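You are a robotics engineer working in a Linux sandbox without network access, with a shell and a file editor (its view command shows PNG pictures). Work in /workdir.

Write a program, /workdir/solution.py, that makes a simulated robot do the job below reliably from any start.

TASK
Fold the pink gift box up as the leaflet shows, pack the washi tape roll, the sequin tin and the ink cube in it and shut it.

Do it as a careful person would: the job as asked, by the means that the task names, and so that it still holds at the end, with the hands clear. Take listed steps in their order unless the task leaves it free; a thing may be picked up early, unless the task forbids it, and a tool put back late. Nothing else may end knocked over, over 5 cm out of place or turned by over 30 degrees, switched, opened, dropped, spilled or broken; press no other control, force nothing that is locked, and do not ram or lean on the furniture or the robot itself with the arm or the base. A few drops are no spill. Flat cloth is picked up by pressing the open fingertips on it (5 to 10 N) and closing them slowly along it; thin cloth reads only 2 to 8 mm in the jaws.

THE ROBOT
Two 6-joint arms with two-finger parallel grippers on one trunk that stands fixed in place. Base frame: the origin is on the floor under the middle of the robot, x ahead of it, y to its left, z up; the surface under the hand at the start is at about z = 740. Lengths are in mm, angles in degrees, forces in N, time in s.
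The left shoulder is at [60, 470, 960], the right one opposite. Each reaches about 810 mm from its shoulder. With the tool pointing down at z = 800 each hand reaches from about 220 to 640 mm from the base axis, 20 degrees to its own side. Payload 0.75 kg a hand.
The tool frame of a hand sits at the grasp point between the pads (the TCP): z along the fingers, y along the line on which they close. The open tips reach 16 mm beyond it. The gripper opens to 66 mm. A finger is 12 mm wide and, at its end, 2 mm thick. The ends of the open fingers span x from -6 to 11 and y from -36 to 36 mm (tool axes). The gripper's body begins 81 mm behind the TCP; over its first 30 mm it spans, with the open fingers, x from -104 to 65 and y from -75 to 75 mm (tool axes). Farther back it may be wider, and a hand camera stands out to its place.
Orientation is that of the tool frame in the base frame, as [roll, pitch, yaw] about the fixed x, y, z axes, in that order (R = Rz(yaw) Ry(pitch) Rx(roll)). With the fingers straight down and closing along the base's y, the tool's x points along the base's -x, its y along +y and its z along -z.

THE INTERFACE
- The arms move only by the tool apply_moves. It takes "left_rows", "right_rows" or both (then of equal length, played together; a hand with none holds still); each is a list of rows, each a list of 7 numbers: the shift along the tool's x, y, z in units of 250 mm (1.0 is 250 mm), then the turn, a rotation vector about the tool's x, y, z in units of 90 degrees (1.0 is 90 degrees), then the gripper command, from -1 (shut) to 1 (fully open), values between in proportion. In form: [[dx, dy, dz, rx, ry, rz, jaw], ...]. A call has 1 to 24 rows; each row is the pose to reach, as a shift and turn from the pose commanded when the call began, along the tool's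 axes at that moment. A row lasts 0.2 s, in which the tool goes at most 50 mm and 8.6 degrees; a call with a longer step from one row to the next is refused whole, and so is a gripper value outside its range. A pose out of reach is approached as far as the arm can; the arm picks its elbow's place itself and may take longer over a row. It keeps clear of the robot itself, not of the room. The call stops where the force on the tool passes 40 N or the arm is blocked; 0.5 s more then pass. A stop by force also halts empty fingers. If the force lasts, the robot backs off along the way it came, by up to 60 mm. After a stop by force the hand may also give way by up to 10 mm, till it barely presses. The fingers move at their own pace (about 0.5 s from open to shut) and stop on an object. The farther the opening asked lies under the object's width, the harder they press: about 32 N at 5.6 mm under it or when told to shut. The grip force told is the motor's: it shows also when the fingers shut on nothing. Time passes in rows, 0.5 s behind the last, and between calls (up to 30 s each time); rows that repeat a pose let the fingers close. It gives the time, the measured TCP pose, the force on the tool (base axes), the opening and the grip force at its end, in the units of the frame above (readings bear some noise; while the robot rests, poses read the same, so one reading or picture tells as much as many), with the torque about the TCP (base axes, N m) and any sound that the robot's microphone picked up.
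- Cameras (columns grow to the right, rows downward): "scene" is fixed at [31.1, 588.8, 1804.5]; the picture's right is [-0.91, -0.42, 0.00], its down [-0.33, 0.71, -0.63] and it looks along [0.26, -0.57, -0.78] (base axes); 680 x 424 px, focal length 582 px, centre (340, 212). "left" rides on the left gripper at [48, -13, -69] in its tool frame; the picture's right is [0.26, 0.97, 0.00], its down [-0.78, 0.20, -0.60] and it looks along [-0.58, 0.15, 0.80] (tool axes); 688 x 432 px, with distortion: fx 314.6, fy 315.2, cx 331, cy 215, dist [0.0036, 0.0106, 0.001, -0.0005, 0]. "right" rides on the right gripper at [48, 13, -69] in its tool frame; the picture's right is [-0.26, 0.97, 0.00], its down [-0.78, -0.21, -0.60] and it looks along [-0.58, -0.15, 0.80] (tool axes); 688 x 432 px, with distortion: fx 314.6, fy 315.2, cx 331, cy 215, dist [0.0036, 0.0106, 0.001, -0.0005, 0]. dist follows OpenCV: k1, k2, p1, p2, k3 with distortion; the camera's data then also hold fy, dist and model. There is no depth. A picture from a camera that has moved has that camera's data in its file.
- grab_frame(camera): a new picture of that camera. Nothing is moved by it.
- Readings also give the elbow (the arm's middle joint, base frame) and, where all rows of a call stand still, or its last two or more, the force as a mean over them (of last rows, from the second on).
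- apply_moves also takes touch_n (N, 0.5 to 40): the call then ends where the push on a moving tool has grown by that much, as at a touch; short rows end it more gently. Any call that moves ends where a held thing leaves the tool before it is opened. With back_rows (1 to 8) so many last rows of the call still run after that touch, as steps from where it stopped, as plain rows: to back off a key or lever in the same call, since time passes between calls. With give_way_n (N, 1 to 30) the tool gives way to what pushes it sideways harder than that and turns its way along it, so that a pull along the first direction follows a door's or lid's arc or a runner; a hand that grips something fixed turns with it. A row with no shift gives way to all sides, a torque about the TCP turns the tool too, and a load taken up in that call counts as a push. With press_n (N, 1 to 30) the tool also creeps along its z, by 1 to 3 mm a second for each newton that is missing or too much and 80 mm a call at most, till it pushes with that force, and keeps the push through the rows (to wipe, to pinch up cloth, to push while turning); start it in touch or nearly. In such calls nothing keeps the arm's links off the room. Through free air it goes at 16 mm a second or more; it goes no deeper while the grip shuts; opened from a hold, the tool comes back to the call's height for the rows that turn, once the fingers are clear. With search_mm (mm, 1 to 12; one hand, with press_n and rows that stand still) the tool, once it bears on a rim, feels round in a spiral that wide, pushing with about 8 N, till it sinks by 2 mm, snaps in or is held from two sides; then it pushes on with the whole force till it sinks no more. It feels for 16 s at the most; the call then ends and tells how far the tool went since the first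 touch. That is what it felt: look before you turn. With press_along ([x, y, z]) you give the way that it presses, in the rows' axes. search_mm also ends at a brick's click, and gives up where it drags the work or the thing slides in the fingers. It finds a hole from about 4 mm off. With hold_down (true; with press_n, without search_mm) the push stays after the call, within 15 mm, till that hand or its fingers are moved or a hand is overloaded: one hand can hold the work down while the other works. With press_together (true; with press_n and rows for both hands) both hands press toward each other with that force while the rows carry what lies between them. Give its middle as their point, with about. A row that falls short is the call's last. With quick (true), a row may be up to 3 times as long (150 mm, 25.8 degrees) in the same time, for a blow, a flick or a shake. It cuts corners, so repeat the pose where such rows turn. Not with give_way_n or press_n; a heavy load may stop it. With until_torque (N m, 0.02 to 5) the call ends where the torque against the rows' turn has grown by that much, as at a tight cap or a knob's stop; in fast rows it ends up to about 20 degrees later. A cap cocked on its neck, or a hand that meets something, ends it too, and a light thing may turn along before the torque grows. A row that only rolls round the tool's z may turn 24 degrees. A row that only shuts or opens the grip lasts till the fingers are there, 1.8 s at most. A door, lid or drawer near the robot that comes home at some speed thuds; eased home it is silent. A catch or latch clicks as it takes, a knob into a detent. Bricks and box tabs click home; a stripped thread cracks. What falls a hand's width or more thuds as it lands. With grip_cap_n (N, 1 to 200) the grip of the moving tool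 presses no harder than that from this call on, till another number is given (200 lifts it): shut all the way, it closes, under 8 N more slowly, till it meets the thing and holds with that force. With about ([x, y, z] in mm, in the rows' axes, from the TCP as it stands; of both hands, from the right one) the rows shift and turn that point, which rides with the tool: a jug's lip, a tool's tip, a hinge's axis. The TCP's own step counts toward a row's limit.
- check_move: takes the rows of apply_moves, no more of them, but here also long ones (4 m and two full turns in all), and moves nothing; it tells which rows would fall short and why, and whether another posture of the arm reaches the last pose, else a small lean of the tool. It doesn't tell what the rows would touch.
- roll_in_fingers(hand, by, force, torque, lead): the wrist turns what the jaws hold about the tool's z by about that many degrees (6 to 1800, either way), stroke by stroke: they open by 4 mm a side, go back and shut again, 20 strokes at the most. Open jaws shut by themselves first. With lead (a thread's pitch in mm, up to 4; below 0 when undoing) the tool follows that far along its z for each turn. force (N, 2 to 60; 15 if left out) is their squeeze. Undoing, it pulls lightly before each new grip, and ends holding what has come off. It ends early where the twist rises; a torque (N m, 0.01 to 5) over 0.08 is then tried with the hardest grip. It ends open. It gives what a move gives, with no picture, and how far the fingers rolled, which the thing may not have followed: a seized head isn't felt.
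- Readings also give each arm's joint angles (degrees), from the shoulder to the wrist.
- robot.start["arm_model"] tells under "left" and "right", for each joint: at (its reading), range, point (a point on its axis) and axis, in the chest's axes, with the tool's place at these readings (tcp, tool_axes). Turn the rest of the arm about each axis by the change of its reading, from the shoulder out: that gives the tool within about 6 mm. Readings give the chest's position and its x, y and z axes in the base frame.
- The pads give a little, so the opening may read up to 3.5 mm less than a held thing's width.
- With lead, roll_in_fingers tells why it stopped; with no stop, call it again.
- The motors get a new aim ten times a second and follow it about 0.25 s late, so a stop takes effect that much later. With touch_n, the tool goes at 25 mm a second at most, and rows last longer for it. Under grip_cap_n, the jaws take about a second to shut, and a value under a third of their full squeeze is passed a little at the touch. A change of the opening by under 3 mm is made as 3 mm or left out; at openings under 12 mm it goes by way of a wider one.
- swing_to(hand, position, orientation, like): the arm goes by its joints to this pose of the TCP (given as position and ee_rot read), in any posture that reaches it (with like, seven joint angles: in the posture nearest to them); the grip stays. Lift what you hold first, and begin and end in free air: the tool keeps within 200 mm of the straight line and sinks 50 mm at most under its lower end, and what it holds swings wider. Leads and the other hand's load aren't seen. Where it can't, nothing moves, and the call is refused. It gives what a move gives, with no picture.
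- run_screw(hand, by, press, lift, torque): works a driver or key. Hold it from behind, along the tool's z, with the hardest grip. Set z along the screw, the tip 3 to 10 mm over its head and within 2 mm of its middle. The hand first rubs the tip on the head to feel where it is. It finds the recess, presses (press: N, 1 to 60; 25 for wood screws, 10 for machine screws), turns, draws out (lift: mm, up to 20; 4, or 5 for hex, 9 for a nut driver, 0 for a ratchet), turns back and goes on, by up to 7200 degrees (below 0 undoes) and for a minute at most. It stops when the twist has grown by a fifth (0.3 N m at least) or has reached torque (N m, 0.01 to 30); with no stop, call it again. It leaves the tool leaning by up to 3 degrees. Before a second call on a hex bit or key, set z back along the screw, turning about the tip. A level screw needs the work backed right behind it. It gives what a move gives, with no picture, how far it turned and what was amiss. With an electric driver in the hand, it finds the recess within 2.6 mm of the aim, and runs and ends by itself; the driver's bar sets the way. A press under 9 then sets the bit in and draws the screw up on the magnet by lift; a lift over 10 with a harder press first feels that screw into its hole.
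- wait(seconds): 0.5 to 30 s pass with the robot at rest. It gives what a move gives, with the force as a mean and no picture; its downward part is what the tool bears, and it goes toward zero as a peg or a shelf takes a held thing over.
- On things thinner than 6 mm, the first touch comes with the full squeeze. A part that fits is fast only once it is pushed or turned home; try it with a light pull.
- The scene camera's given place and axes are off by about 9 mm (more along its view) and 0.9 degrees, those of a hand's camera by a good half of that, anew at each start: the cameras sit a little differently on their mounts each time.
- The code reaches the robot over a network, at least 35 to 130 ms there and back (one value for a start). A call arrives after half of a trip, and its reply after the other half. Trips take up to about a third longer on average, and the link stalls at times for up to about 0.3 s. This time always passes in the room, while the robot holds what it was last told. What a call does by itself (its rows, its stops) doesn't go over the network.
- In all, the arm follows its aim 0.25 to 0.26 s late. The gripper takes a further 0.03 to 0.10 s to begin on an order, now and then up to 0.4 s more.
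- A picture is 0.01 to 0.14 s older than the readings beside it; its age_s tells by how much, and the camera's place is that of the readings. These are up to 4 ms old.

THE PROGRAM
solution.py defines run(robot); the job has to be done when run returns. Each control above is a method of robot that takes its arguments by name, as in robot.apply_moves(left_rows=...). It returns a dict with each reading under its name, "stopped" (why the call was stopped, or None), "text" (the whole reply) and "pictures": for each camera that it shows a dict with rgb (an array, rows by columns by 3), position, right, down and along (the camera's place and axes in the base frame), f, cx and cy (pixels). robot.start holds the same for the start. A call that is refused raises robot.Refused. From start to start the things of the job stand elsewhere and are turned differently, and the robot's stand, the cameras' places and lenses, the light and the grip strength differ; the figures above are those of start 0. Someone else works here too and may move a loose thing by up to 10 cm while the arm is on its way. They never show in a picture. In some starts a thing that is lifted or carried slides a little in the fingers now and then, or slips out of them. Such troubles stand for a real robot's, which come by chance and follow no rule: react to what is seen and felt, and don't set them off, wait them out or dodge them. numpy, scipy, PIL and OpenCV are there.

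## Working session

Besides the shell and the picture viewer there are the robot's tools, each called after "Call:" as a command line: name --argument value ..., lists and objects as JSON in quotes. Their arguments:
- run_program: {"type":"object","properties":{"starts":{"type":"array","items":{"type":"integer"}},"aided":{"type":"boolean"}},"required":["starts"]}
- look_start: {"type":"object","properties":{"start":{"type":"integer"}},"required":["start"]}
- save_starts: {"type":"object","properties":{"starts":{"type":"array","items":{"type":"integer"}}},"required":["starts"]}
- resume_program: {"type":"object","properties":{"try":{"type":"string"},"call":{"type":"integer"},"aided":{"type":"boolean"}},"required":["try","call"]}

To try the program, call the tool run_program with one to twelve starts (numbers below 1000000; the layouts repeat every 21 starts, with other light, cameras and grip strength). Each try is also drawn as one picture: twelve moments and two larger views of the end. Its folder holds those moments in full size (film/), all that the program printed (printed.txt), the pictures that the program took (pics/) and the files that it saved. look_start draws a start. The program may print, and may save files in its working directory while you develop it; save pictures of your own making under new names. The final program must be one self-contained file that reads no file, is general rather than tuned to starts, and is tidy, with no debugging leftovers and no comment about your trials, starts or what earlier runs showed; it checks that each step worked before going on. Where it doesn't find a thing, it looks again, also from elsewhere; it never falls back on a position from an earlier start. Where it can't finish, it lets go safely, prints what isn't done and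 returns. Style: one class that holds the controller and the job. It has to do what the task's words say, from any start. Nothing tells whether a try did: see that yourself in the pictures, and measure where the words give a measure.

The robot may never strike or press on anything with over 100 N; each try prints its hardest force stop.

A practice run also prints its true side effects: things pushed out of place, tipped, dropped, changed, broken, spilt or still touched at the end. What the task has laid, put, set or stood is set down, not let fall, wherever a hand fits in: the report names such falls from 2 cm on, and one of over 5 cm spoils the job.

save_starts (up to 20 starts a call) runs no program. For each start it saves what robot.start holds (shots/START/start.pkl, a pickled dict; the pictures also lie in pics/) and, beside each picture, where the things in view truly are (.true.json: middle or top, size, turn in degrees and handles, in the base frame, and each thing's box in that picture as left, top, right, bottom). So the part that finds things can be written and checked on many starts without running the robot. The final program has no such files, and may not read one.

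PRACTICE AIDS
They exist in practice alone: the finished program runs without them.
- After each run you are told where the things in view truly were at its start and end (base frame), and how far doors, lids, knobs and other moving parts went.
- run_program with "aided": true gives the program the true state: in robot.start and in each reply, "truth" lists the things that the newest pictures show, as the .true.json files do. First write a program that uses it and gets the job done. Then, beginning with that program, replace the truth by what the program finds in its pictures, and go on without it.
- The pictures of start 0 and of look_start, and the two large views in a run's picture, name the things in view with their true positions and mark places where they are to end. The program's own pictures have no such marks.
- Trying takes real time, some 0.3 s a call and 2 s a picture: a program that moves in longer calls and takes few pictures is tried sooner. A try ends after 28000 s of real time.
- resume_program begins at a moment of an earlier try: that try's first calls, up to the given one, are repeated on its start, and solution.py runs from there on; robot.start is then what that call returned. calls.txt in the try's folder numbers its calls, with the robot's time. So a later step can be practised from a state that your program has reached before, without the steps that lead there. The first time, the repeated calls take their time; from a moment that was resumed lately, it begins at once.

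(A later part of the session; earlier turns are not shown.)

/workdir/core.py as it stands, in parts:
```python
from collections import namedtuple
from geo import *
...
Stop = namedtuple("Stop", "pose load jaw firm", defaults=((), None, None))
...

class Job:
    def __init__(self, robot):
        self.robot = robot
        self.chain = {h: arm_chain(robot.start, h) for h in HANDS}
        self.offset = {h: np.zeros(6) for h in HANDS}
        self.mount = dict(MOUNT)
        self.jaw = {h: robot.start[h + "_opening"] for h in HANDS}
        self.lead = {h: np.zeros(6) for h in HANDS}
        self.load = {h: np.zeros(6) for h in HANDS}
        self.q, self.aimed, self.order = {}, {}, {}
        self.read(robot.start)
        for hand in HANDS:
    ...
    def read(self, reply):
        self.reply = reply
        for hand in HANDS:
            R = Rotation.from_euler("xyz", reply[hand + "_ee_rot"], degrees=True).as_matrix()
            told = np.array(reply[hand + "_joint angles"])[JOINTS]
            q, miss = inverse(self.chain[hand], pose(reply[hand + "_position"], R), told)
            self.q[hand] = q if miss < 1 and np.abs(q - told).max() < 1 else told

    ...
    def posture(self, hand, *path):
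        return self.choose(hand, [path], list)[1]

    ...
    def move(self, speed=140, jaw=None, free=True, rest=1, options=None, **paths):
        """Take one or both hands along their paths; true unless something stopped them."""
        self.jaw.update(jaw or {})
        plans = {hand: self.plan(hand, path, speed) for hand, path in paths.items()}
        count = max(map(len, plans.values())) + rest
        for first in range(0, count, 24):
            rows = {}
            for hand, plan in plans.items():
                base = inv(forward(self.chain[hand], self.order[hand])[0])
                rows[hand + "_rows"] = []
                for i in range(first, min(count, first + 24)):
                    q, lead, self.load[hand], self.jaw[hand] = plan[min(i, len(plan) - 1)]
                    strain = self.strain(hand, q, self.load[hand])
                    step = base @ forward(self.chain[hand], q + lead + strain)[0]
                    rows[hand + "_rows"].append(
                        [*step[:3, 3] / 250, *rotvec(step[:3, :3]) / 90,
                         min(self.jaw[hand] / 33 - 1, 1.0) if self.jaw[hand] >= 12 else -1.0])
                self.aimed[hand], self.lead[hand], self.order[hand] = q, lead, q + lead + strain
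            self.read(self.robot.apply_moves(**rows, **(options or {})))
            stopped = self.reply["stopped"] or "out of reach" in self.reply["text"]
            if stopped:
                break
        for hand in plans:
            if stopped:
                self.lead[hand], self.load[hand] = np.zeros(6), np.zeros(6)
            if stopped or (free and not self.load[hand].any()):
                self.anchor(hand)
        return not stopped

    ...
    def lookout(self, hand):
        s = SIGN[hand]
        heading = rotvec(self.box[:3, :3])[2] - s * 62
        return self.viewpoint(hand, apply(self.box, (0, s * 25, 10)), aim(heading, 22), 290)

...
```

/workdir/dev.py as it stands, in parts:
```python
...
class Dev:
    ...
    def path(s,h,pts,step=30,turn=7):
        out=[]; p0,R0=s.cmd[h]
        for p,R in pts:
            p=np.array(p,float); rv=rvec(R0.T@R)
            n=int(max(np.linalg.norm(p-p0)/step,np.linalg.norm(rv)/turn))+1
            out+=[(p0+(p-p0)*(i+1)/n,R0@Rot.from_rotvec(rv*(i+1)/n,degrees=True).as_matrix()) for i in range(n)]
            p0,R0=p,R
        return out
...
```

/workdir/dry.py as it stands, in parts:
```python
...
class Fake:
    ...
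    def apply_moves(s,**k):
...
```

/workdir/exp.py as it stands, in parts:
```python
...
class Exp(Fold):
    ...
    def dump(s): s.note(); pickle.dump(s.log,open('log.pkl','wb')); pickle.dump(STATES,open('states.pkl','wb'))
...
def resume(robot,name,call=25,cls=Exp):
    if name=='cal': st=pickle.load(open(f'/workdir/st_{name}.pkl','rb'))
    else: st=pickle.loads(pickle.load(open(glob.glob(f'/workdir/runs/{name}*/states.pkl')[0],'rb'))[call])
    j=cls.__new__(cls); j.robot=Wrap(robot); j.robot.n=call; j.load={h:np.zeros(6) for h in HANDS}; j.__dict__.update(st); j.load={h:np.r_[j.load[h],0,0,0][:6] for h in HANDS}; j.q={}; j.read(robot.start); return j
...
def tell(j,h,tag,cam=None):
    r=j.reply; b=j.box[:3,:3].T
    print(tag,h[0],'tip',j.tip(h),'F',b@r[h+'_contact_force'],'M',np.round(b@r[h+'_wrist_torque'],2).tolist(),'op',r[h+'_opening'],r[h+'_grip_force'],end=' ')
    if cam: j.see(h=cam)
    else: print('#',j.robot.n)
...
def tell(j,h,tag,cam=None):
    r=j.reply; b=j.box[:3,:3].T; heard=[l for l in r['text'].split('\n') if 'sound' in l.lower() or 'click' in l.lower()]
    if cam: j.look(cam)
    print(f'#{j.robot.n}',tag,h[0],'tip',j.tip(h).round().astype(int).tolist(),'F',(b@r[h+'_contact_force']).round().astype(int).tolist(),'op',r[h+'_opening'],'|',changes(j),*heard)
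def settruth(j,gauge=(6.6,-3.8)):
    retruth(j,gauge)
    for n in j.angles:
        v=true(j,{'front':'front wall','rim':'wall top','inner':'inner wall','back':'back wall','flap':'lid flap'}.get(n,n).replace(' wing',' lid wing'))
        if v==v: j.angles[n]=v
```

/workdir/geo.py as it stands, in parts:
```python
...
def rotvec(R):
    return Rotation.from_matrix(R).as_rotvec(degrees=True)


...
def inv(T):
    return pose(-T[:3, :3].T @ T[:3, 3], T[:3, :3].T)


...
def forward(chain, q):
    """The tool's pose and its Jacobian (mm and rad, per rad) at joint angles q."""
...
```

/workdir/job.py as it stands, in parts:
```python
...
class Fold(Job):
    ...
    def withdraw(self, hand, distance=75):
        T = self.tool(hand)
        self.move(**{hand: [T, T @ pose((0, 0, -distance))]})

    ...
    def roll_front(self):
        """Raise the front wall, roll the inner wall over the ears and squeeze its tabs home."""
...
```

```bash
cd /workdir && cat job.py exp.py dry.py solution.py
```

```text
from core import *

TIP = 16.3


def sin(degrees):
    return np.sin(np.radians(degrees))


def cos(degrees):
    return np.cos(np.radians(degrees))


def tool_axes(fingers, closing, back):
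    """The tool's axes from where the fingers point and close; the camera is on the side of back."""
    z = unit(fingers)
    x = unit(np.cross(closing, z))
    x = x if x @ back > 0 else -x
    return np.transpose([x, np.cross(z, x), z])


def placed(R, on_tool, point):
    """The tool pose that brings a point of the tool to a point."""
    return pose(np.asarray(point, float) - R @ on_tool, R)


def finger_points(sides=(-1, 1)):
    """Points on the shut fingers, or on one, in the tool frame; the first is the middle of the tips."""
    return np.array([(3, 0, TIP)] + [(x, side * y, TIP - u) for u in range(0, 40, 2) for side in sides
                                     for x in (-2 - 0.19 * u, 8.1 + 0.21 * u) for y in (0.3, 1.6 + 0.43 * u)])


class Fold(Job):
    def slide(self, goal):
        """Drag the flat blank to a place, with a hand on each end."""
        holds = {"left": finger_at(aim(-70, 25), (0, 100, 4)),
                 "right": finger_at(aim(70, 25), (0, -170, 4))}
        start = self.box
        self.move(**{h: [shifted(start @ T, 60 * Z), shifted(start @ T, 8 * Z)] for h, T in holds.items()})
        self.move(speed=40, **{h: [Stop(start @ T, -8 * Z)] for h, T in holds.items()})
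        ways = {h: (goal @ T - start @ T)[:3, 3] for h, T in holds.items()}
        self.move(speed=40, rest=2, **{h: [Stop(blend(start, goal, u) @ T, 4 * unit(ways[h]) - 8 * Z) for u in np.linspace(0, 1, 5)]
                               for h, T in holds.items()})
        self.trace("slid", *HANDS)
        self.move(speed=60, **{h: [Stop(goal @ T, -8 * Z), goal @ T, shifted(goal @ T, 50 * Z)] for h, T in holds.items()})
        self.box = goal

    def trace(self, tag, *hands):
        pass

    def crease(self, name, along=0.0):
        """A frame on a crease: x along it, y to the panel as it lay flat, z the way it folds."""
        parent, point, axis, _ = PANELS[name]
        return self.box @ panel_poses(self.angles)[parent] @ pose(
            np.r_[point, CARD / 2] + along * np.abs(axis), np.transpose([axis, np.cross(Z, axis), Z]))

    def pinch_up(self, hand, name, along, width, behind, lean, back, tilt, squeeze):
        """Raise a panel off the table between a fingertip behind its crease and one on its edge."""
        C, start = self.crease(name, along), self.angles[name]
        back = C[:3, :3].T @ back
        heel, wide = np.array([0, -behind, CARD / 2]), width + behind
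        corner = 8 if lean else 3

        def at(angle, out=0.0, height=0.0):
            span = rot(X, angle) @ (0, width, -CARD / 2) - heel
            slant = np.interp(angle, (30, 56), (lean, min(lean, 6)))
            R = tool_axes(np.cross(unit(span), X) * cos(slant) - np.sign(back[0]) * X * sin(slant), span, back)
            finger = (corner, -np.sign(R[:, 1] @ span) * np.linalg.norm(span) / 2, TIP)
            return C @ placed(R, finger, heel + (0, out, height + width * max(-sin(angle), 0)))

        def pressed(angle, push, inward, out=0.0):
            T, force = at(angle, out), C[:3, :3] @ (0, -inward, -push)
            bearing = heel + np.interp(angle, (-3, 0, 3), (wide, 0.35 * wide, 0)) * Y
            twist = np.cross(apply(C, bearing) - T[:3, 3], force) + np.clip(angle, 0, 20) * 6 * C[:3, 0]
            return Stop(T, np.r_[force, twist], firm=(push + 6, push + 12) if push > 10 else None)

        self.move(**{hand: [Stop(self.posture(hand, at(-1, 2, 60), at(0), at(tilt)), jaw=wide + 4), at(-1, 2, 7)]})
        self.settle(hand, at(-1, 2, 4))
        self.move(speed=25, **{hand: [pressed(-1, 3, 0, 2), pressed(0, 15, 0, 2)]})
        self.trace("down", hand)
        self.move(jaw={hand: 0}, rest=2, options=dict(grip_cap_n=squeeze), **{hand: [pressed(0, 15, 0, 0.5)]})
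        self.trace("shut", hand)
        C = shifted(C, (self.tool(hand) - at(0))[:3, 3] * (1, 1, 0))
        for angles in np.array_split(np.linspace(1.5, tilt, int(tilt / 1.8)), int(tilt / 16)):
            self.move(speed=80, **{hand: [pressed(a, 15, 0, np.interp(a, (0, 30, 55), (0, 1, -2))) for a in angles]})
            self.trace("up", hand)
            if self.reply[hand + "_opening"] < width - 10:
                self.move(**{hand: [self.tool(hand), shifted(self.tool(hand), 70 * Z)]})
                return False
            self.angles[name] = max(start, 0.45 * (start + angles[-1] - 11))
        self.read(self.robot.wait(seconds=4))
        self.angles[name] = 0.62 * (start + tilt - 11)
        rest = self.angles[name] - start
        self.move(speed=90, **{hand: [pressed(a, 10, 0) for a in np.linspace(tilt, rest + 4, 4)]})
        self.move(speed=90, **{hand: [Stop(at(rest, 0, 2), jaw=wide + 12), at(max(rest - 8, 0), 0, 65)]})
        return True

    def holding(self, C, angle, reach, slant, back, off=0.0):
        """The tool pose that holds a panel from its edge, the tips so far from the crease."""
        P = C @ pose(R=rot(X, angle))
        along = np.sign(C[:3, 0] @ back) * X
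        R = tool_axes(-Y * cos(slant) - along * sin(slant), Z, along)
        return P @ finger_at(R, (0, reach + 5 * abs(sin(slant)), off))

    def grip_and_turn(self, hand, name, along, width, back, top):
        """Take a half-raised panel between the fingers and turn it to an angle, from which it springs back."""
        C, start = self.crease(name, along), self.angles[name]
        steep, rest = np.clip(start + 25, 68, 90), max(0.6 * (top - 11), start)
        depth = min((width * sin(start) - 3) / sin(steep), width - 21)

        def around(slant, angle, opening, out=0.0, clear=0.0):
            turn = steep - angle
            return Stop(self.holding(C, steep, width * cos(turn) - depth + out, slant, back,
                                     opening / 2 - width * sin(turn) - CARD / 2 - clear), jaw=opening)

        def held(slant, angle, out=0.0):
            return self.holding(C, angle, width - depth + out, slant, back)

        wide = min(depth * np.tan(np.radians(steep - start)) + 22, 60)
        slant, posture = self.choose(
            hand, (17, 24, 31, 38, 45), penalty=lambda slant: 5 * slant,
            path_for=lambda slant: [around(slant, start, wide, depth + 12, 9).pose, held(slant, steep), held(slant, top)])
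        print("!", name, "slant", slant, posture)
        self.move(**{hand: [Stop(posture, jaw=wide), around(slant, start, wide, 0, 9)]})
        way = [around(slant, a, depth * np.tan(np.radians(steep - a)) + CARD) for a in np.linspace(start, steep, 4)]
        self.move(speed=50, rest=3, options=dict(grip_cap_n=200), **{hand: way[:-1] + [way[-1]._replace(jaw=0)]})
        self.trace("closed", hand)
        self.move(speed=110, rest=8, **{hand: [Stop(held(slant, a), -2 * Z) for a in np.linspace(steep, top, 6)]})
        self.trace("turned", hand)
        last = max(rest, 76)
        self.move(speed=110, **{hand: [held(slant, a) for a in np.linspace(top, last, 5)]
                                + [Stop(held(slant, last), jaw=30), held(slant, last, depth + 30)]})
        self.angles[name] = rest

    def press_over(self, hand, name, spot, R, top, force):
        """Push a standing panel over with the shut fingers, to an angle from which it springs back."""
        start = self.angles[name]

        def at(angle, clear=0.0):
            push = force * np.clip((angle - start) / (top - start), 0, 1)
            return Stop(self.touching(name, {name: angle}, R, spot, clear), push * self.panel(name, {name: angle})[:3, 2])

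        first = at(start, 9).pose
        self.move(**{hand: [Stop(self.posture(hand, shifted(first, 45 * Z), first, at(top).pose), jaw=0), first]})
        self.settle(hand, first, 2)
        for part in np.array_split(np.linspace(start, top, 12), 3):
            self.move(speed=60, **{hand: [at(a) for a in part]})
            self.trace("part", hand)
        self.settle(hand, at(top).pose, 1)
        self.trace("top", hand)
        self.read(self.robot.wait(seconds=6))
        self.angles[name] = rest = 0.655 * (top - 11)
        self.move(speed=80, **{hand: [at(a) for a in np.linspace(top, rest, 6)]
                               + [at(rest, 10).pose, shifted(at(rest, 10).pose, 45 * Z)]})

    def hold_floor(self, hand, y, push):
        """Pin the floor to the table with the shut fingers."""
        s = SIGN[hand]
        T = self.box @ finger_at(aim(-s * 82, 30, s * 90), (0, y, 3.5))
        above = [T @ pose((0, 0, -d)) for d in (75, 8)]
        self.move(**{hand: [Stop(self.posture(hand, *above), jaw=0), above[1]]})
        self.settle(hand, above[1], 2)
        self.move(speed=50, **{hand: [T, Stop(T, -push * Z)]})

    def withdraw(self, hand, distance=75):
        T = self.tool(hand)
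        self.move(**{hand: [T, T @ pose((0, 0, -distance))]})

    def panel(self, name, angles):
        return self.box @ panel_poses({**self.angles, **angles})[name]

    def touching(self, name, angles, R, spot, clear=0.0, sides=(-1, 1)):
        """The tool pose at which the shut fingers, their tips over a spot of a panel, touch its outside."""
        P = self.panel(name, angles)
        finger = finger_points(sides) @ (P[:3, :3].T @ R).T
        finger += np.r_[spot, 0] - finger[0]
        depth = finger[within(HULLS[name], finger[:, :2]), 2].max()
        return finger_at(R, apply(P, np.r_[spot, -depth - clear]))

    def fold_ear(self, hand, name, top):
        """Sweep an ear in with one finger and squeeze it towards its wall with the other."""
        sx, sy = np.sign(PANELS[name][3][0])
        spot, start, wall = (sx * 92, sy * 107), self.angles[name], PANELS[name][0]

        def at(bearing, angle, force=0.0, clear=0.0):
            R = self.box[:3, :3] @ aim(np.degrees(np.arctan2(-sy * sin(bearing), -sx * cos(bearing))), 52)
            side = np.sign(R[:, 1] @ self.box[:3, 0]) * sx
            outward = side * R[:, 1]
            finger = apply(self.touching(name, {name: max(angle, 90)}, R, spot, 0, [-side]), finger_points([0]))
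            for opening in np.arange(12, 60, 0.25):
                other = apply(inv(self.panel(wall, {})), finger + opening * outward)
                if not (within(HULLS[wall], other[:, :2], 1.5) & (other[:, 2] > 0)).any():
                    break
            opening += np.interp(angle, (90, 115, 157), (5, 1, -1.5)) if angle > 100 else 0
            opening = opening if angle > 100 else np.interp(angle, (0, 50), (14, 48))
            push = force * self.panel(name, {name: angle})[:3, 2]
            push -= np.interp(angle, (105, 125), (0, 1)) * (push @ outward) * outward
            T = self.touching(name, {name: angle}, R, spot, clear, [-side])
            return Stop(shifted(T, outward * opening / 2), push, opening)

        def approach(bearing):
            return shifted(at(bearing, start, 0, 8).pose, 65 * Z)

        bearing, posture = self.choose(
            hand, (90, 80, 100, 110), penalty=lambda bearing: 4 * abs(bearing - 90),
            path_for=lambda b: [approach(b), at(b, start, 0, 8).pose] + [at(b, a).pose for a in (20, 65, top)])
        print("!", name, bearing, posture, [round(at(bearing, a).jaw) for a in (90, 101, 115, 130, 145, top)])
        first = at(bearing, start, 0, 8)
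        self.move(**{hand: [Stop(posture, jaw=first.jaw), first]})
        self.settle(hand, first.pose, 2)
        for part in (np.linspace(start, 50, 8), np.linspace(60, 110, 6), np.linspace(118, top, 5)):
            self.move(speed=60, options=dict(grip_cap_n=200), **{hand: [at(bearing, a, 1 + a / 50) for a in part]})
            self.trace("part", hand)
        self.settle(hand, at(bearing, top).pose, 1.5)
        self.trace("top", hand)
        self.read(self.robot.wait(seconds=5))
        self.angles[name] = 0.655 * (top - 11)
        way = [at(bearing, a, f) for a, f in zip(np.linspace(top, 75, 6), np.linspace(3.5, 0, 6))]
        self.move(speed=80, **{hand: way + [shifted(way[-1].pose, 60 * Z)]})

    def roll_front(self):
        """Raise the front wall, roll the inner wall over the ears and squeeze its tabs home."""
        hand, start, B = "left", self.angles["rim"] + self.angles["inner"], self.box[:3, :3]

        def axes(lean):
            return B @ tool_axes(-Z * cos(lean) - Y * sin(lean), Y * cos(lean) - Z * sin(lean), -X)

        def shape(front, roll):
            rim = min(roll - min(10, roll - start), 90)
            return {"front": front, "rim": rim, "inner": roll - rim}

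        def pushing(front, roll, reach, lean, opening, force, clear=0.0):
            angles, R = shape(front, roll), axes(lean)
            T = self.touching("inner", angles, R, (0, 123.3 + reach), clear)
            T = shifted(T, Z * max(0, TABLE_Z + 2 - apply(T, finger_points())[:, 2].min()))
            outward = R[:, 1] * np.sign(R[:, 1] @ B[:, 1])
            return Stop(shifted(T, outward * opening / 2), force * self.panel("inner", angles)[:3, 2], opening)

        def astride(roll, reach, force, spare):
            R = axes(0)
            tip = apply(self.panel("inner", shape(90, roll)), (0, 123.3 + reach, 0))
            opening = 73 + spare - apply(inv(self.box), tip)[1]
            return Stop(finger_at(R, tip, -np.sign(R[:, 1] @ B[:, 1]) * opening / 2), B @ (0, spare / 3, -force), opening)

        first = pushing(0, start, 30, 52, 0, 0, 3).pose
        outside = shifted(first, B @ (0, 25, 4))
        rising = [pushing(*p) for p in (
            (0, start, 28, 52, 0, 0.5), (15, start + 12, 26, 52, 0, 1), (30, start + 18, 26, 52, 0, 1.2),
            (45, start + 22, 27, 48, 14, 1.5), (60, start + 28, 28, 42, 36, 2), (78, 62, 30, 30, 52, 2.5),
            (90, 80, 30, 18, 56, 3), (90, 105, 30, 6, 54, 4))]
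        down = [astride(*p) for p in ((122, 30, 4, 6), (138, 29, 4, 2), (152, 28, 3, 0))]
        posture = self.posture(hand, shifted(outside, 50 * Z), first, rising[-1].pose, down[-1].pose)
        self.move(options=dict(grip_cap_n=200), **{hand: [Stop(posture, jaw=0), outside]})
        self.settle(hand, outside, 1.5)
        self.moving = ("front", "rim", "inner")
        for part in (rising[:3], rising[3:5], rising[5:7], rising[7:], down[:1], down[1:2], down[2:]):
            if not self.move(speed=70, **{hand: part}):
                return
            self.trace("push", hand)
        shut = astride(180, 26, 2, 0)._replace(jaw=0)
        self.move(speed=50, rest=6, **{hand: [shut]})
        self.trace("shut", hand)
        self.read(self.robot.wait(seconds=3))
        self.move(rest=2, **{hand: [Stop(shut.pose, jaw=24)]})
        self.trace("open", hand)
        self.move(**{hand: [shifted(shut.pose, 70 * Z)]})
        self.angles.update({"front": 90, "rim": 90, "inner": 90})
        self.moving = ()
from job import *
import pickle,time,glob
np.set_printoptions(precision=1,suppress=True,linewidth=200)
class Exp(Fold):
    log=[]
    def rel(s,h): return inv(s.box)@s.tool(h)
    def tip(s,h,f=0):
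        return apply(s.rel(h),(3,f*s.reply[h+'_opening']/2,16.3))
    def say(s,h,tag="",f=0):
        r=s.reply; C=s.tool(h,s.order[h]); 
        print(f"{tag} t{r['clock']} {h[0]} tip",s.tip(h,f),'cmd-meas',s.box[:3,:3].T@(C[:3,3]-s.tool(h)[:3,3]),'dq',np.round(s.order[h]-s.q[h],2).tolist(),'F',s.box[:3,:3].T@r[h+'_contact_force'],'op',r[h+'_opening'],r['stopped'] or '',[l for l in r['text'].split('\n') if not l.startswith(('left_','right_','chest','clock','left joints','right joints'))] or '')
    def force(s,h):
        J=forward(s.chain[h],s.q[h])[1]; t=np.radians(s.order[h]-s.q[h]-s.lead[h]*.92)*STIFFNESS*1000
        return s.box[:3,:3].T@np.linalg.lstsq(J[:3,:3].T,t[:3],rcond=None)[0]
    def brief(s,h,tag='',f=0): print(tag,h[0],'tip',s.tip(h,f),'Fest',s.force(h),s.reply['stopped'] or '',end=' ')
    def look(s,h):
        v=Job.look(s,h); s.log.append(dict(view={k:x for k,x in v.items() if k not in('pink','light','grey','logs')},cam=s.camera(v),box=s.box,angles=dict(s.angles),tools={k:s.tool(k) for k in HANDS},jaw={k:s.reply[k+'_opening'] for k in HANDS},truth=s.truth)); return v
    def dump(s): s.note(); pickle.dump(s.log,open('log.pkl','wb')); pickle.dump(STATES,open('states.pkl','wb'))
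    def note(s): STATES[s.robot.n]=pickle.dumps({k:v for k,v in s.__dict__.items() if k not in('robot','reply','q','trace')})
    def move(s,*a,**k):
        s.note(); r=Job.move(s,*a,**k); s.note()
        if not r: print('STOP',s.robot.n,s.reply['stopped'],[l for l in s.reply['text'].split('\n') if 'reach' in l])
        return r
    def see(s,tag='',h='left'): s.look(h); s.show(f'#{s.robot.n} {tag}')
    def state(s): return dict(offset=s.offset,mount=s.mount,box=s.box,angles=s.angles,lead=s.lead,order=s.order,aimed=s.aimed,jaw=s.jaw,chain=s.chain,load=s.load)
    def keep(s,name): pickle.dump(s.state(),open(f'/workdir/st_{name}.pkl','wb')); print('KEEP',name,'call',s.robot.n)
    def setup(s):
        t=time.time(); views,place=s.survey(); E=s.calibrate(views,place)
        print('cal',[(len(e),round(float(np.median(np.abs(e))),2)) for e in E],s.box[:3,3],rotvec(s.box[:3,:3])[2].round(1),s.offset,[ (s.mount[h]-MOUNT[h])[:3,3] for h in HANDS],round(time.time()-t))
    @property
    def truth(s): return s.robot.truth
    def show(s,tag=''):
        T=s.truth
        if T is None: return
        T=T if isinstance(T,list) else T['things']
        print(tag,'TRUTH',[(t['centre'],t['yaw']-180 if t['yaw']>0 else t['yaw']+180,t['tilt']) for t in T if t['name']=='pink gift box'],{t['name'][14:]:t['now'] for t in T if 'now' in t and abs(t['now'])>1.5})
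class Wrap:
    def __init__(s,r): s.r=r; s.start=r.start; s.Refused=r.Refused; s.n=0; s.truth=r.start.get('truth')
    def __getattr__(s,k):
        f=getattr(s.r,k)
        def g(**a):
            s.n+=1; o=f(**a)
            if o.get('truth') is not None: s.truth=o['truth']
            return o
        return g
def resume(robot,name,call=25,cls=Exp):
    if name=='cal': st=pickle.load(open(f'/workdir/st_{name}.pkl','rb'))
    else: st=pickle.loads(pickle.load(open(glob.glob(f'/workdir/runs/{name}*/states.pkl')[0],'rb'))[call])
    j=cls.__new__(cls); j.robot=Wrap(robot); j.robot.n=call; j.load={h:np.zeros(6) for h in HANDS}; j.__dict__.update(st); j.load={h:np.r_[j.load[h],0,0,0][:6] for h in HANDS}; j.q={}; j.read(robot.start); return j
STATES={}
def tipped(R,tip,f=0,opening=0):
    """tool pose (box frame) putting finger f's tip at tip"""
    return pose(np.array(tip,float)-R@np.array([3,f*opening/2,16.3]),R)
def along(d,flip):
    """tool axes in flat panel coords: z along d, y = flip*normal"""
    z=unit(np.r_[d,0]); y=flip*Z; return np.transpose([np.cross(y,z),y,z])
def fold(**k):
    return panel_poses({**FLAT,**{n.replace('_',' '):a for n,a in k.items()}})
def corner(R,opening=66):
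    """tool coords of the lower finger's lowest tip corner (inner face), and its height when the finger touches the table"""
    f=-np.sign(R[2,1]); x=8 if R[2,0]<0 else -2
    return np.array([x,f*opening/2,16.3]),abs(R[2,1])*1.6
def put(R,c,p): return pose(np.array(p,float)-R@c,R)
def check(j,free=(),tag=''):
    e,m=j.inspect(free); print(tag,'FIT',len(e),'med',np.median(np.abs(e)).round(2),j.box[:2,3],rotvec(j.box[:3,:3])[2].round(1),{n:round(float(j.angles[n]),1) for n in free},end=' '); j.show(f'#{j.robot.n}')
def true(j,name):
    T=j.truth
    if T is None: return np.nan
    T=T if isinstance(T,list) else T['things']
    name=name.replace('near','right').replace('far','left')
    return next((t['now'] for t in T if t['name'][14:]==name),np.nan)

def tell(j,h,tag,cam=None):
    r=j.reply; b=j.box[:3,:3].T
    print(tag,h[0],'tip',j.tip(h),'F',b@r[h+'_contact_force'],'M',np.round(b@r[h+'_wrist_torque'],2).tolist(),'op',r[h+'_opening'],r[h+'_grip_force'],end=' ')
    if cam: j.see(h=cam)
    else: print('#',j.robot.n)
def retruth(j,gauge=(6.6,-3.8)):
    T=j.truth
    if T is None: return
    T=T if isinstance(T,list) else T['things']
    for t in T:
        if t['name']=='pink gift box': j.box=on_table(t['centre'][0]+gauge[0],t['centre'][1]+gauge[1],(t['yaw'])%360-180)

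SHORT={'right side':'nS','left side':'fS','right front ear':'nFE','left front ear':'fFE','right back ear':'nBE','left back ear':'fBE','front wall':'FW','wall top':'RIM','inner wall':'IN','back wall':'BW','lid':'LID','lid flap':'FLAP','right lid wing':'nW','left lid wing':'fW'}
LAST={}
def things(j):
    T=j.truth
    return [] if T is None else T if isinstance(T,list) else T['things']
def changes(j):
    now={SHORT.get(t['name'][14:],t['name']):t['now'] for t in things(j) if 'now' in t}
    out=' '.join(f'{k}={v:.0f}' for k,v in now.items() if abs(v-LAST.get(k,0))>1.2)
    LAST.update({k:v for k,v in now.items() if abs(v-LAST.get(k,0))>1.2})
    for t in things(j):
        if t['name']=='pink gift box':
            b=(round(t['centre'][0]),round(t['centre'][1]),round(t['yaw']%360-180),t['tilt'])
            if b!=LAST.get('box'): out+=f' box{b}'; LAST['box']=b
    return out
def tell(j,h,tag,cam=None):
    r=j.reply; b=j.box[:3,:3].T; heard=[l for l in r['text'].split('\n') if 'sound' in l.lower() or 'click' in l.lower()]
    if cam: j.look(cam)
    print(f'#{j.robot.n}',tag,h[0],'tip',j.tip(h).round().astype(int).tolist(),'F',(b@r[h+'_contact_force']).round().astype(int).tolist(),'op',r[h+'_opening'],'|',changes(j),*heard)
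def settruth(j,gauge=(6.6,-3.8)):
    retruth(j,gauge)
    for n in j.angles:
        v=true(j,{'front':'front wall','rim':'wall top','inner':'inner wall','back':'back wall','flap':'lid flap'}.get(n,n).replace(' wing',' lid wing'))
        if v==v: j.angles[n]=v
"""kinematic dry run of solution.py: python dry.py [v]"""
import sys,os; sys.path.insert(0,'/workdir'); os.makedirs('/tmp/dry',exist_ok=True); os.chdir('/tmp/dry')
import exp,clear; from exp import *
import importlib.util,inspect as I
def where():
    return next((f'{f.function}:{f.lineno}' for f in I.stack()[2:] if f.filename.endswith(('job.py','solution.py'))),'')
class Fake:
    Refused=RuntimeError
    def __init__(s): s.start={'fake':1}; s.t=0; s.j=None; s.cap=200
    def rep(s):
        r=dict(stopped=None,text='',clock=s.t,pictures={})
        for h in HANDS: r.update({h+'_opening':45 if s.cap<20 and s.j.jaw[h]<12 else max(s.j.jaw[h],2),h+'_grip_force':0,h+'_contact_force':np.zeros(3),h+'_wrist_torque':np.zeros(3)})
        return r
    def apply_moves(s,**k):
        s.cap=k.get('grip_cap_n',s.cap)
        for h in HANDS:
            if h+'_rows' in k:
                R=np.vstack([np.zeros(7),k[h+'_rows']]); 
                for a,b in zip(R,R[1:]):
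                    d=np.linalg.norm(a[:3]-b[:3])*250; an=np.linalg.norm(rotvec(rot(a[3:6]*90).T@rot(b[3:6]*90)))
                    if d>50 or an>8.6: print('ROW TOO LONG',h,d,an)
                n=len(R)-1
        s.t+=.2*n+.5; return s.rep()
    def wait(s,seconds): s.t+=seconds; return s.rep()
F=Fake()
def read(j,r):
    F.j=j; j.reply=F.rep(); j.q={h:j.aimed[h].copy() for h in HANDS}
Job.read=read
plan0=Job.plan
def plan(j,h,path,speed):
    st=plan0(j,h,path,speed); o=HANDS[h=='left']; W={}; other=clear.cloud(o,j.tool(o,j.aimed[o]),j.jaw[o])
    for q,_,_,jaw in st[::2]+st[-1:]:
        T=j.tool(h,q)
        if T[2,3]<900:
            for k,v in clear.clearance(h,T,jaw,j.box,j.angles,getattr(j,'moving',())).items():
                if v<(1.5 if k[0]=='finger' else 6): W[k]=min(v,W.get(k,99))
        d=clear.platform(h,T,jaw)
        if d<12: W['body','']=min(d,W.get(('body',''),99))
        d=clear.apart(other,clear.cloud(h,T,jaw))
        if d<25: W['hand','hand']=min(d,W.get(('hand','hand'),99))
    Q=np.array([x[0] for x in st])
    if Q[:,2].min()<40: W['elbow','']=Q[:,2].min()
    if W: print('!',where(),h[0],clear.worst(W,5))
    return st
Job.plan=plan
choose0=Job.choose
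def choose(j,h,choices,path_for,penalty=lambda c:0):
    try: return choose0(j,h,choices,path_for,penalty)
    except Failed:
        for T in path_for(choices[0]):
            c,q=j.effort(h,[T]); print('! pose',T[:3,3],'z',T[:3,2].round(2).tolist(),'wrist d',round(np.linalg.norm(T[:3,3]-200*T[:3,2]-j.chain[h]['points'][1])),q)
        print('! limits',j.chain[h]['limits'].T.tolist()); raise
Job.choose=choose
def look(j,h): j.robot.n+=1; return None
Exp.look=look
Exp.locate=lambda j,v,free=(),**k:(np.zeros(3),None)
sp=importlib.util.spec_from_file_location('sol','/workdir/solution.py'); m=importlib.util.module_from_spec(sp); sp.loader.exec_module(m)
if len(sys.argv)<2:
    import io,contextlib
    buf=io.StringIO()
    try:
        with contextlib.redirect_stdout(buf): m.run(F)
    except Failed as e: print('FAILED',e,where()); sys.exit()
    finally: print('\n'.join(l for l in buf.getvalue().split('\n') if 'TOO' in l or l.startswith('!')))
else: m.run(F)
print('dry ok',round(F.t))
import sys; sys.path.insert(0,'/workdir')
from exp import *
def run(robot):
    j=resume(robot,'054',239)
    try: go(j)
    finally: j.dump()
def go(j):
    fake=j.robot.start.get('fake')
    quiet=lambda *a:0
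    loud=lambda t,*hs:[tell(j,k,t,k) for k in hs]
    j.trace=lambda t,*hs: t=='up' and loud(t,*hs)
    def peek(h):
        j.move(**{h:[Stop(j.posture(h,j.lookout(h)),jaw=66)]}); tell(j,h,'peek',h); settruth(j)
    h='left'
    j.moving=('inner','rim')
    for k in range(4):
        a=j.angles['inner']+j.angles['rim']
        ok=j.pinch_up(h,'rim',0,49.5,5,0,j.box[:3,0],*((36,8) if a<3.5 else (56-a,12))); print(ok,end=' '); peek(h)
        if j.angles['inner']+j.angles['rim']>19: break
    else: return
    j.hold_floor('right',-40,18)
    j.trace=lambda t,*hs:[tell(j,k,t,'right') for k in hs]
    j.roll_front(); peek(h)
```

```bash
cd /workdir && cat runs/055_start3/printed.txt | tail -30; sed -n 265,300p runs/055_start3/calls.txt | cut -c1-220; cat clear.py sheet.py top.py
```

```text
#248 up l tip [0, 139, 9] F [-4, 4, 19] op 53.2 | IN=9 RIM=10 nFE=94 fFE=94 nS=91 fS=89 nBE=95 box(418, 49, 0, 0)
#250 up l tip [0, 135, 16] F [-8, 9, 24] op 51.8 | IN=15 RIM=23
True #255 peek l tip [-72, 127, 159] F [5, -5, -1] op 66.1 | IN=1 RIM=9 fBE=93 box(420, 38, 1, 0)
#261 up l tip [-1, 140, 11] F [-6, 6, 21] op 51.2 | IN=12 RIM=23 box(420, 41, 1, 0)
#263 up l tip [3, 135, 17] F [-8, 10, 24] op 44.2 | IN=24 RIM=30 nFE=96 box(421, 36, 0, 0)
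True #268 peek l tip [-73, 127, 159] F [4, -3, 0] op 66.1 | IN=13 RIM=10 box(422, 26, 0, 0)
#278 push l tip [1, 128, 52] F [0, 3, -4] op 0.0 | IN=22 RIM=25 FW=26 nFE=94 box(423, 26, 0, 0)
#280 push l tip [2, 99, 65] F [-1, 3, -2] op 36.1 | IN=23 RIM=26 FW=61
#282 push l tip [2, 64, 47] F [-5, 3, 4] op 56.8 | RIM=53 IN=31 FW=89
#284 push l tip [2, 68, 34] F [-5, 5, 5] op 54.0 | RIM=88 FW=84 fFE=91 fS=90
#286 push l tip [2, 65, 31] F [-3, 2, 6] op 40.3 | RIM=84 IN=48 FW=85 fFE=89 nFE=91
#288 push l tip [0, 63, 22] F [2, -3, 5] op 30.8 | RIM=96 IN=50 FW=88 nFE=90
STOP 289 stopped in row 2 (left hand): the held thing left the tool; the commanded pose is now the measured one []
#291 peek l tip [-74, 127, 158] F [5, -4, -1] op 66.1 | FW=48 IN=30 RIM=52 box(414, 10, 4, 0)
265 509.0 s apply_moves
266 511.6 s apply_moves
267 516.4 s apply_moves
268 516.5 s grab_frame
269 521.6 s apply_moves
270 522.6 s apply_moves
271 523.6 s apply_moves
272 524.6 s apply_moves
273 525.6 s apply_moves
274 527.6 s apply_moves
275 531.4 s apply_moves
276 532.4 s apply_moves
277 535.0 s apply_moves
278 535.1 s grab_frame
279 536.8 s apply_moves
280 536.9 s grab_frame
281 538.9 s apply_moves
282 539.0 s grab_frame
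283 540.4 s apply_moves
284 540.5 s grab_frame
285 541.7 s apply_moves
286 541.8 s grab_frame
287 542.9 s apply_moves
288 543.0 s grab_frame
289 544.6 s apply_moves
290 547.6 s apply_moves
291 547.7 s grab_frame
"""dev: clearance of the gripper model from card, table and the other hand"""
from geo import *
def boxpts(x,y,z,n=8):
    g=np.stack(np.meshgrid(*[np.linspace(a,b,max(2,int((b-a)/n)+1)) for a,b in (x,y,z)],indexing='ij'),-1)
    m=np.zeros(g.shape[:3],bool); m[[0,-1]]=1; m[:,[0,-1]]=1; m[:,:,[0,-1]]=1
    return g[m]
BODY={h:dict(rail=boxpts((-25,35),(-54,54),(-125,-81)),d405=boxpts((-104,-25),(-22,22),(-135,-81)),
   cam=boxpts((35,65),(-13*s-15,-13*s+15),(-100,-66)),wrist=boxpts((-30,30),(-30,30),(-260,-125),12)) for h,s in (('left',1),('right',-1))}
def fingers(op,lo=0,hi=97):
    return np.array([(x,s*(op/2+t),16.3-u) for u in np.arange(lo,hi,3.) for x in np.linspace(-2-.19*u,8.1+.21*u,4) for t in np.linspace(.3,1.6+.43*u,3) for s in (-1,1)])
def sdist(name,T,P):
    L=apply(inv(T),P); a=HULLS[name]; d=unit(np.roll(a,-1,0)-a); out=np.c_[d[:,1],-d[:,0]]
    e=(L[:,:2]@out.T-(a*out).sum(1)).max(1); h=np.abs(L[:,2]-1.5)-1.5
    return np.hypot(np.maximum(e,0),np.maximum(h,0))
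def clearance(hand,T,op,box,angles,skip=()):
    """{(part,panel):mm}"""
    poses=panel_poses(angles); out={}
    for part,P in {**BODY[hand],'finger':fingers(op,22)}.items():
        P=apply(inv(box)@T,P); out[part,'table']=P[:,2].min()
        for n,Q in poses.items():
            if n not in skip: out[part,n]=sdist(n,Q,P).min()
    return out
def cloud(hand,T,op): return apply(T,np.vstack(list(BODY[hand].values())+[fingers(op)]))
def apart(A,B):
    from scipy.spatial import cKDTree
    return cKDTree(A).query(B)[0].min()
def worst(c,n=3): return [(k[0]+'/'+k[1],round(float(v))) for k,v in sorted(c.items(),key=lambda kv:kv[1])[:n]]
def platform(hand,T,op,xp=200,zp=825):
    P=cloud(hand,T,op); return np.hypot(np.maximum(P[:,0]-xp,0),np.maximum(P[:,2]-zp,0)).min()
import sys,glob
from PIL import Image,ImageDraw
def sheet(fs,cols=2,scale=1,rot=False,out='/workdir/v/a.png',crop=None):
    ims=[]
    for f in fs:
        m=Image.open(f).convert('RGB') if isinstance(f,str) else Image.fromarray(f)
        if crop: m=m.crop(crop)
        if rot: m=m.rotate(180)
        m=m.resize((int(m.width*scale),int(m.height*scale)),Image.LANCZOS)
        if isinstance(f,str): ImageDraw.Draw(m).text((3,3),f.split('/')[-1],fill=(0,255,0))
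        ims.append(m)
    w=max(m.width for m in ims);h=max(m.height for m in ims)
    W=Image.new('RGB',(w*cols,h*((len(ims)+cols-1)//cols)))
    for i,m in enumerate(ims): W.paste(m,((i%cols)*w,(i//cols)*h))
    W.save(out)
if __name__=='__main__':
    sheet(sys.argv[3:],int(sys.argv[1]),float(sys.argv[2]))
from exp import *
import json
from PIL import Image,ImageDraw
ims=[]
for i in range(20):
    S=pickle.load(open(f'shots/{i}/start.pkl','rb'))
    T={}
    for c in ['scene','left','right']:
        for t in json.load(open(f'shots/{i}/pics/000_{c}.true.json'))['things']: T[t['name']]=t
    p=S['pictures']['scene']; cam=pose(p['position'],np.transpose([p['right'],p['down'],p['along']]))
    L=[table_view(p,cam,p['rgb'][...,k].astype(float),0,3.0,(120,-480),(680,900))[0] for k in range(3)]
    im=Image.fromarray(np.uint8(np.nan_to_num(np.dstack(L)))[::-1,::-1]); d=ImageDraw.Draw(im)
    for x in (200,400,600): d.line([0,(800-x)/3,300,(800-x)/3],fill=(0,0,255))
    for y in (-200,0,200): d.line([(420-y)/3,0,(420-y)/3,230],fill=(0,0,255))
    b=T['pink gift box']; d.text((2,2),f"{i} {b['centre'][:2]} {(b['yaw'])%360-180}",fill=(255,0,0))
    ims.append(np.array(im))
import sheet; sheet.sheet(ims,5)
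```

```bash
cd /workdir
python - <<'E'
import re
s=open('core.py').read()
old=s[s.index("        count = max(map(len, plans.values())) + rest"):s.index("        for hand in plans:\n            if stopped:")]
new='''        count, first, slips = max(map(len, plans.values())) + rest, 0, 0
        while first < count:
            rows = {}
            for hand, plan in plans.items():
                base = inv(forward(self.chain[hand], self.order[hand])[0])
                rows[hand + "_rows"] = []
                for i in range(first, min(count, first + 24)):
                    q, lead, self.load[hand], self.jaw[hand] = plan[min(i, len(plan) - 1)]
                    strain = self.strain(hand, q, self.load[hand])
                    step = base @ forward(self.chain[hand], q + lead + strain)[0]
                    rows[hand + "_rows"].append(
                        [*step[:3, 3] / 250, *rotvec(step[:3, :3]) / 90,
                         min(self.jaw[hand] / 33 - 1, 1.0) if self.jaw[hand] >= 12 else -1.0])
                self.aimed[hand], self.lead[hand], self.order[hand] = q, lead, q + lead + strain
            self.read(self.robot.apply_moves(**rows, **(options or {})))
            stopped = self.reply["stopped"] or "out of reach" in self.reply["text"]
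            slipped = re.search(r"row (\\d+).*left the tool", self.reply["stopped"] or "")
            if slipped and not self.carrying and slips < 4:
                first, slips = first + max(int(slipped[1]) - 2, 0), slips + 1
                self.order.update({hand: self.q[hand].copy() for hand in plans})
            elif stopped:
                break
            else:
                first += 24
'''
s=s.replace(old,new).replace("from collections import namedtuple","import re\nfrom collections import namedtuple").replace("class Job:\n","class Job:\n    carrying = False\n\n")
open('core.py','w').write(s)
E
cat > solution.py <<'E'
import sys; sys.path.insert(0,'/workdir')
from exp import *
def run(robot):
    j=resume(robot,'055',274)
    try: go(j)
    finally: j.dump()
def go(j):
    fake=j.robot.start.get('fake')
    def peek(h):
        j.move(**{h:[Stop(j.posture(h,j.lookout(h)),jaw=66)]}); tell(j,h,'peek',h); settruth(j)
    h='left'
    j.trace=lambda t,*hs:[(tell(j,k,t,'right'),print('   R',j.reply['right_contact_force'])) for k in hs]
    j.roll_front(); peek(h)
    j.withdraw('right'); peek('right')
E
python dry.py
```

```text
dry ok 31
```

Call:
resume_program --try "055_start3" --call 274 --aided true

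```text
start 3: the program ran to its end; ended at 565 s after 29 calls; force stops 0; side effects: none; picture: runs/056_start3/film.png
truly, at the start (base frame, mm): pink gift box middle [416.0, 35.0, 741.0], turned 179.0 degrees; washi tape roll middle [380.0, -333.0, 750.0], turned -89.0 degrees; pink gift box inside top [416.0, 33.0, 743.0], turned 179.0 degrees; sequin tin middle [453.0, -317.0, 750.0], turned -84.0 degrees; ink cube middle [537.0, -336.0, 750.0], turned -82.0 degrees; pink gift box right side middle [312.0, 37.0, 741.0], turned to 0.0 degrees (shut 90.0, open 0.0); price board middle [409.0, -487.0, 777.0], turned -90.0 degrees; ball nut middle [329.0, -455.0, 752.0], turned -90.0 degrees; pink gift box right front ear middle [314.0, 134.0, 741.0], turned to -0.0 degrees (shut 90.0, open 0.0); pink gift box lid flap middle [411.0, -233.0, 741.0], turned to 0.0 degrees (shut 90.0, open 0.0); pink gift box front wall middle [418.0, 129.0, 741.0], turned to -0.0 degrees (shut 90.0, open 0.0); pink gift box right back ear middle [310.0, -57.0, 741.0], turned to 0.0 degrees (shut 90.0, open 0.0); header sign middle [489.0, -487.0, 779.0], turned -90.0 degrees; pink gift box wall top middle [419.0, 155.0, 741.0], turned to -0.0 degrees (shut 90.0, open 0.0); pink gift box back wall middle [414.0, -59.0, 741.0], turned to -0.0 degrees (shut 90.0, open 0.0); stand post middle [574.0, -452.0, 835.0], turned -90.0 degrees
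truly, at the end (base frame, mm): pink gift box middle [421.0, 25.0, 742.0], turned -179.0 degrees; washi tape roll middle [380.0, -333.0, 750.0], turned -89.0 degrees; pink gift box inside top [421.0, 23.0, 743.0], turned -179.0 degrees; sequin tin middle [453.0, -317.0, 750.0], turned -84.0 degrees; ink cube middle [537.0, -336.0, 750.0], turned -82.0 degrees; pink gift box inner wall middle [420.0, 107.0, 797.0], turned to 38.8 degrees (shut 90.0, open 0.0); pink gift box wall top middle [420.0, 125.0, 780.0], turned to 51.0 degrees (shut 90.0, open 0.0); pink gift box right back ear middle [366.0, -42.0, 763.0], turned to 94.4 degrees (shut 90.0, open 0.0); pink gift box right front ear middle [368.0, 93.0, 763.0], turned to 89.5 degrees (shut 90.0, open 0.0); pink gift box front wall middle [420.0, 111.0, 759.0], turned to 50.5 degrees (shut 90.0, open 0.0); pink gift box right lid wing middle [329.0, -162.0, 742.0], turned to 0.4 degrees (shut 90.0, open 0.0); pink gift box back wall middle [422.0, -69.0, 742.0], turned to 0.1 degrees (shut 90.0, open 0.0); pink gift box lid middle [423.0, -158.0, 742.0], turned to -0.1 degrees (shut 90.0, open 0.0); pink gift box right side middle [340.0, 24.0, 764.0], turned to 91.6 degrees (shut 90.0, open 0.0); pink gift box left front ear middle [473.0, 94.0, 764.0], turned to 89.3 degrees (shut 90.0, open 0.0); pink gift box left back ear middle [478.0, -41.0, 764.0], turned to 93.0 degrees (shut 90.0, open 0.0)
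truly, parts that move: pink gift box right side turns from 90 (shut) to 0 (open) degrees: 0 at the start, 0 to 92.1 on the way, 91.6 at the end; pink gift box right front ear turns from 90 (shut) to 0 (open) degrees: -0 at the start, -0 to 96.2 on the way, 89.5 at the end; pink gift box lid flap turns from 90 (shut) to 0 (open) degrees: 0 at the start, 0 to 0 on the way, 0 at the end; pink gift box front wall turns from 90 (shut) to 0 (open) degrees: -0 at the start, -0.3 to 88.6 on the way, 50.5 at the end; pink gift box right back ear turns from 90 (shut) to 0 (open) degrees: 0 at the start, 0 to 95 on the way, 94.4 at the end; pink gift box wall top turns from 90 (shut) to 0 (open) degrees: -0 at the start, -0 to 97.5 on the way, 51 at the end; pink gift box back wall turns from 90 (shut) to 0 (open) degrees: -0 at the start, -0 to 0.3 on the way, 0.1 at the end; pink gift box right lid wing turns from 90 (shut) to 0 (open) degrees: 0.5 at the start, 0.4 to 0.5 on the way, 0.4 at the end
#280 push l tip [0, 129, 52] F [-1, 2, -6] op 0.0 | IN=21 RIM=24 nBE=94 fBE=93 FW=26 nS=92 fFE=94 fS=89 nFE=94 box(423, 26, 0, 0)
   R [0.0, -0.8, 22.1]
#282 push l tip [1, 100, 65] F [-1, 2, -1] op 36.1 | IN=24 RIM=26 FW=60
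   R [0.5, 0.8, 21.4]
#284 push l tip [0, 66, 46] F [-4, 3, 3] op 56.6 | RIM=57 IN=31 FW=86
   R [0.1, 0.2, 20.9]
#286 push l tip [1, 68, 35] F [-6, 6, 6] op 53.8 | RIM=86 FW=83 fFE=91 fS=90
   R [-0.2, 0.4, 20.6]
#288 push l tip [1, 63, 33] F [-7, 5, 11] op 40.6 | RIM=80 IN=46 fFE=89
   R [1.9, 0.8, 21.4]
#290 push l tip [0, 62, 23] F [2, -4, 5] op 31.1 | RIM=90 IN=54 FW=88 nFE=90
   R [-0.2, -1.2, 21.8]
#292 push l tip [-1, 63, 20] F [1, -3, 6] op 22.7 | RIM=98 IN=56
   R [0.5, 0.7, 20.5]
#294 shut l tip [-1, 65, 20] F [8, -10, -3] op 18.2 | RIM=91 IN=69
   R [0.6, 0.4, 21.2]
#297 open l tip [-2, 66, 20] F [2, -4, -3] op 25.2 | RIM=89 IN=68 box(422, 27, 1, 0)
   R [0.5, 1.7, 20.3]
#300 peek l tip [-72, 126, 160] F [6, -6, 0] op 66.1 | FW=51 IN=39 RIM=51
#303 peek r tip [-73, -127, 160] F [5, 4, -3] op 65.5 |  box(421, 25, 1, 0)
```

```bash
cd /workdir && ls runs/056_start3/pics | head -40; python sheet.py 2 1 $(ls runs/056_start3/pics/*right.png | tail -7 | head -6)
```

```text
332_right.json
332_right.png
334_right.json
334_right.png
336_right.json
336_right.png
338_right.json
338_right.png
340_right.json
340_right.png
342_right.json
342_right.png
344_right.json
344_right.png
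346_right.json
346_right.png
349_right.json
349_right.png
352_left.json
352_left.png
356_right.json
356_right.png
```

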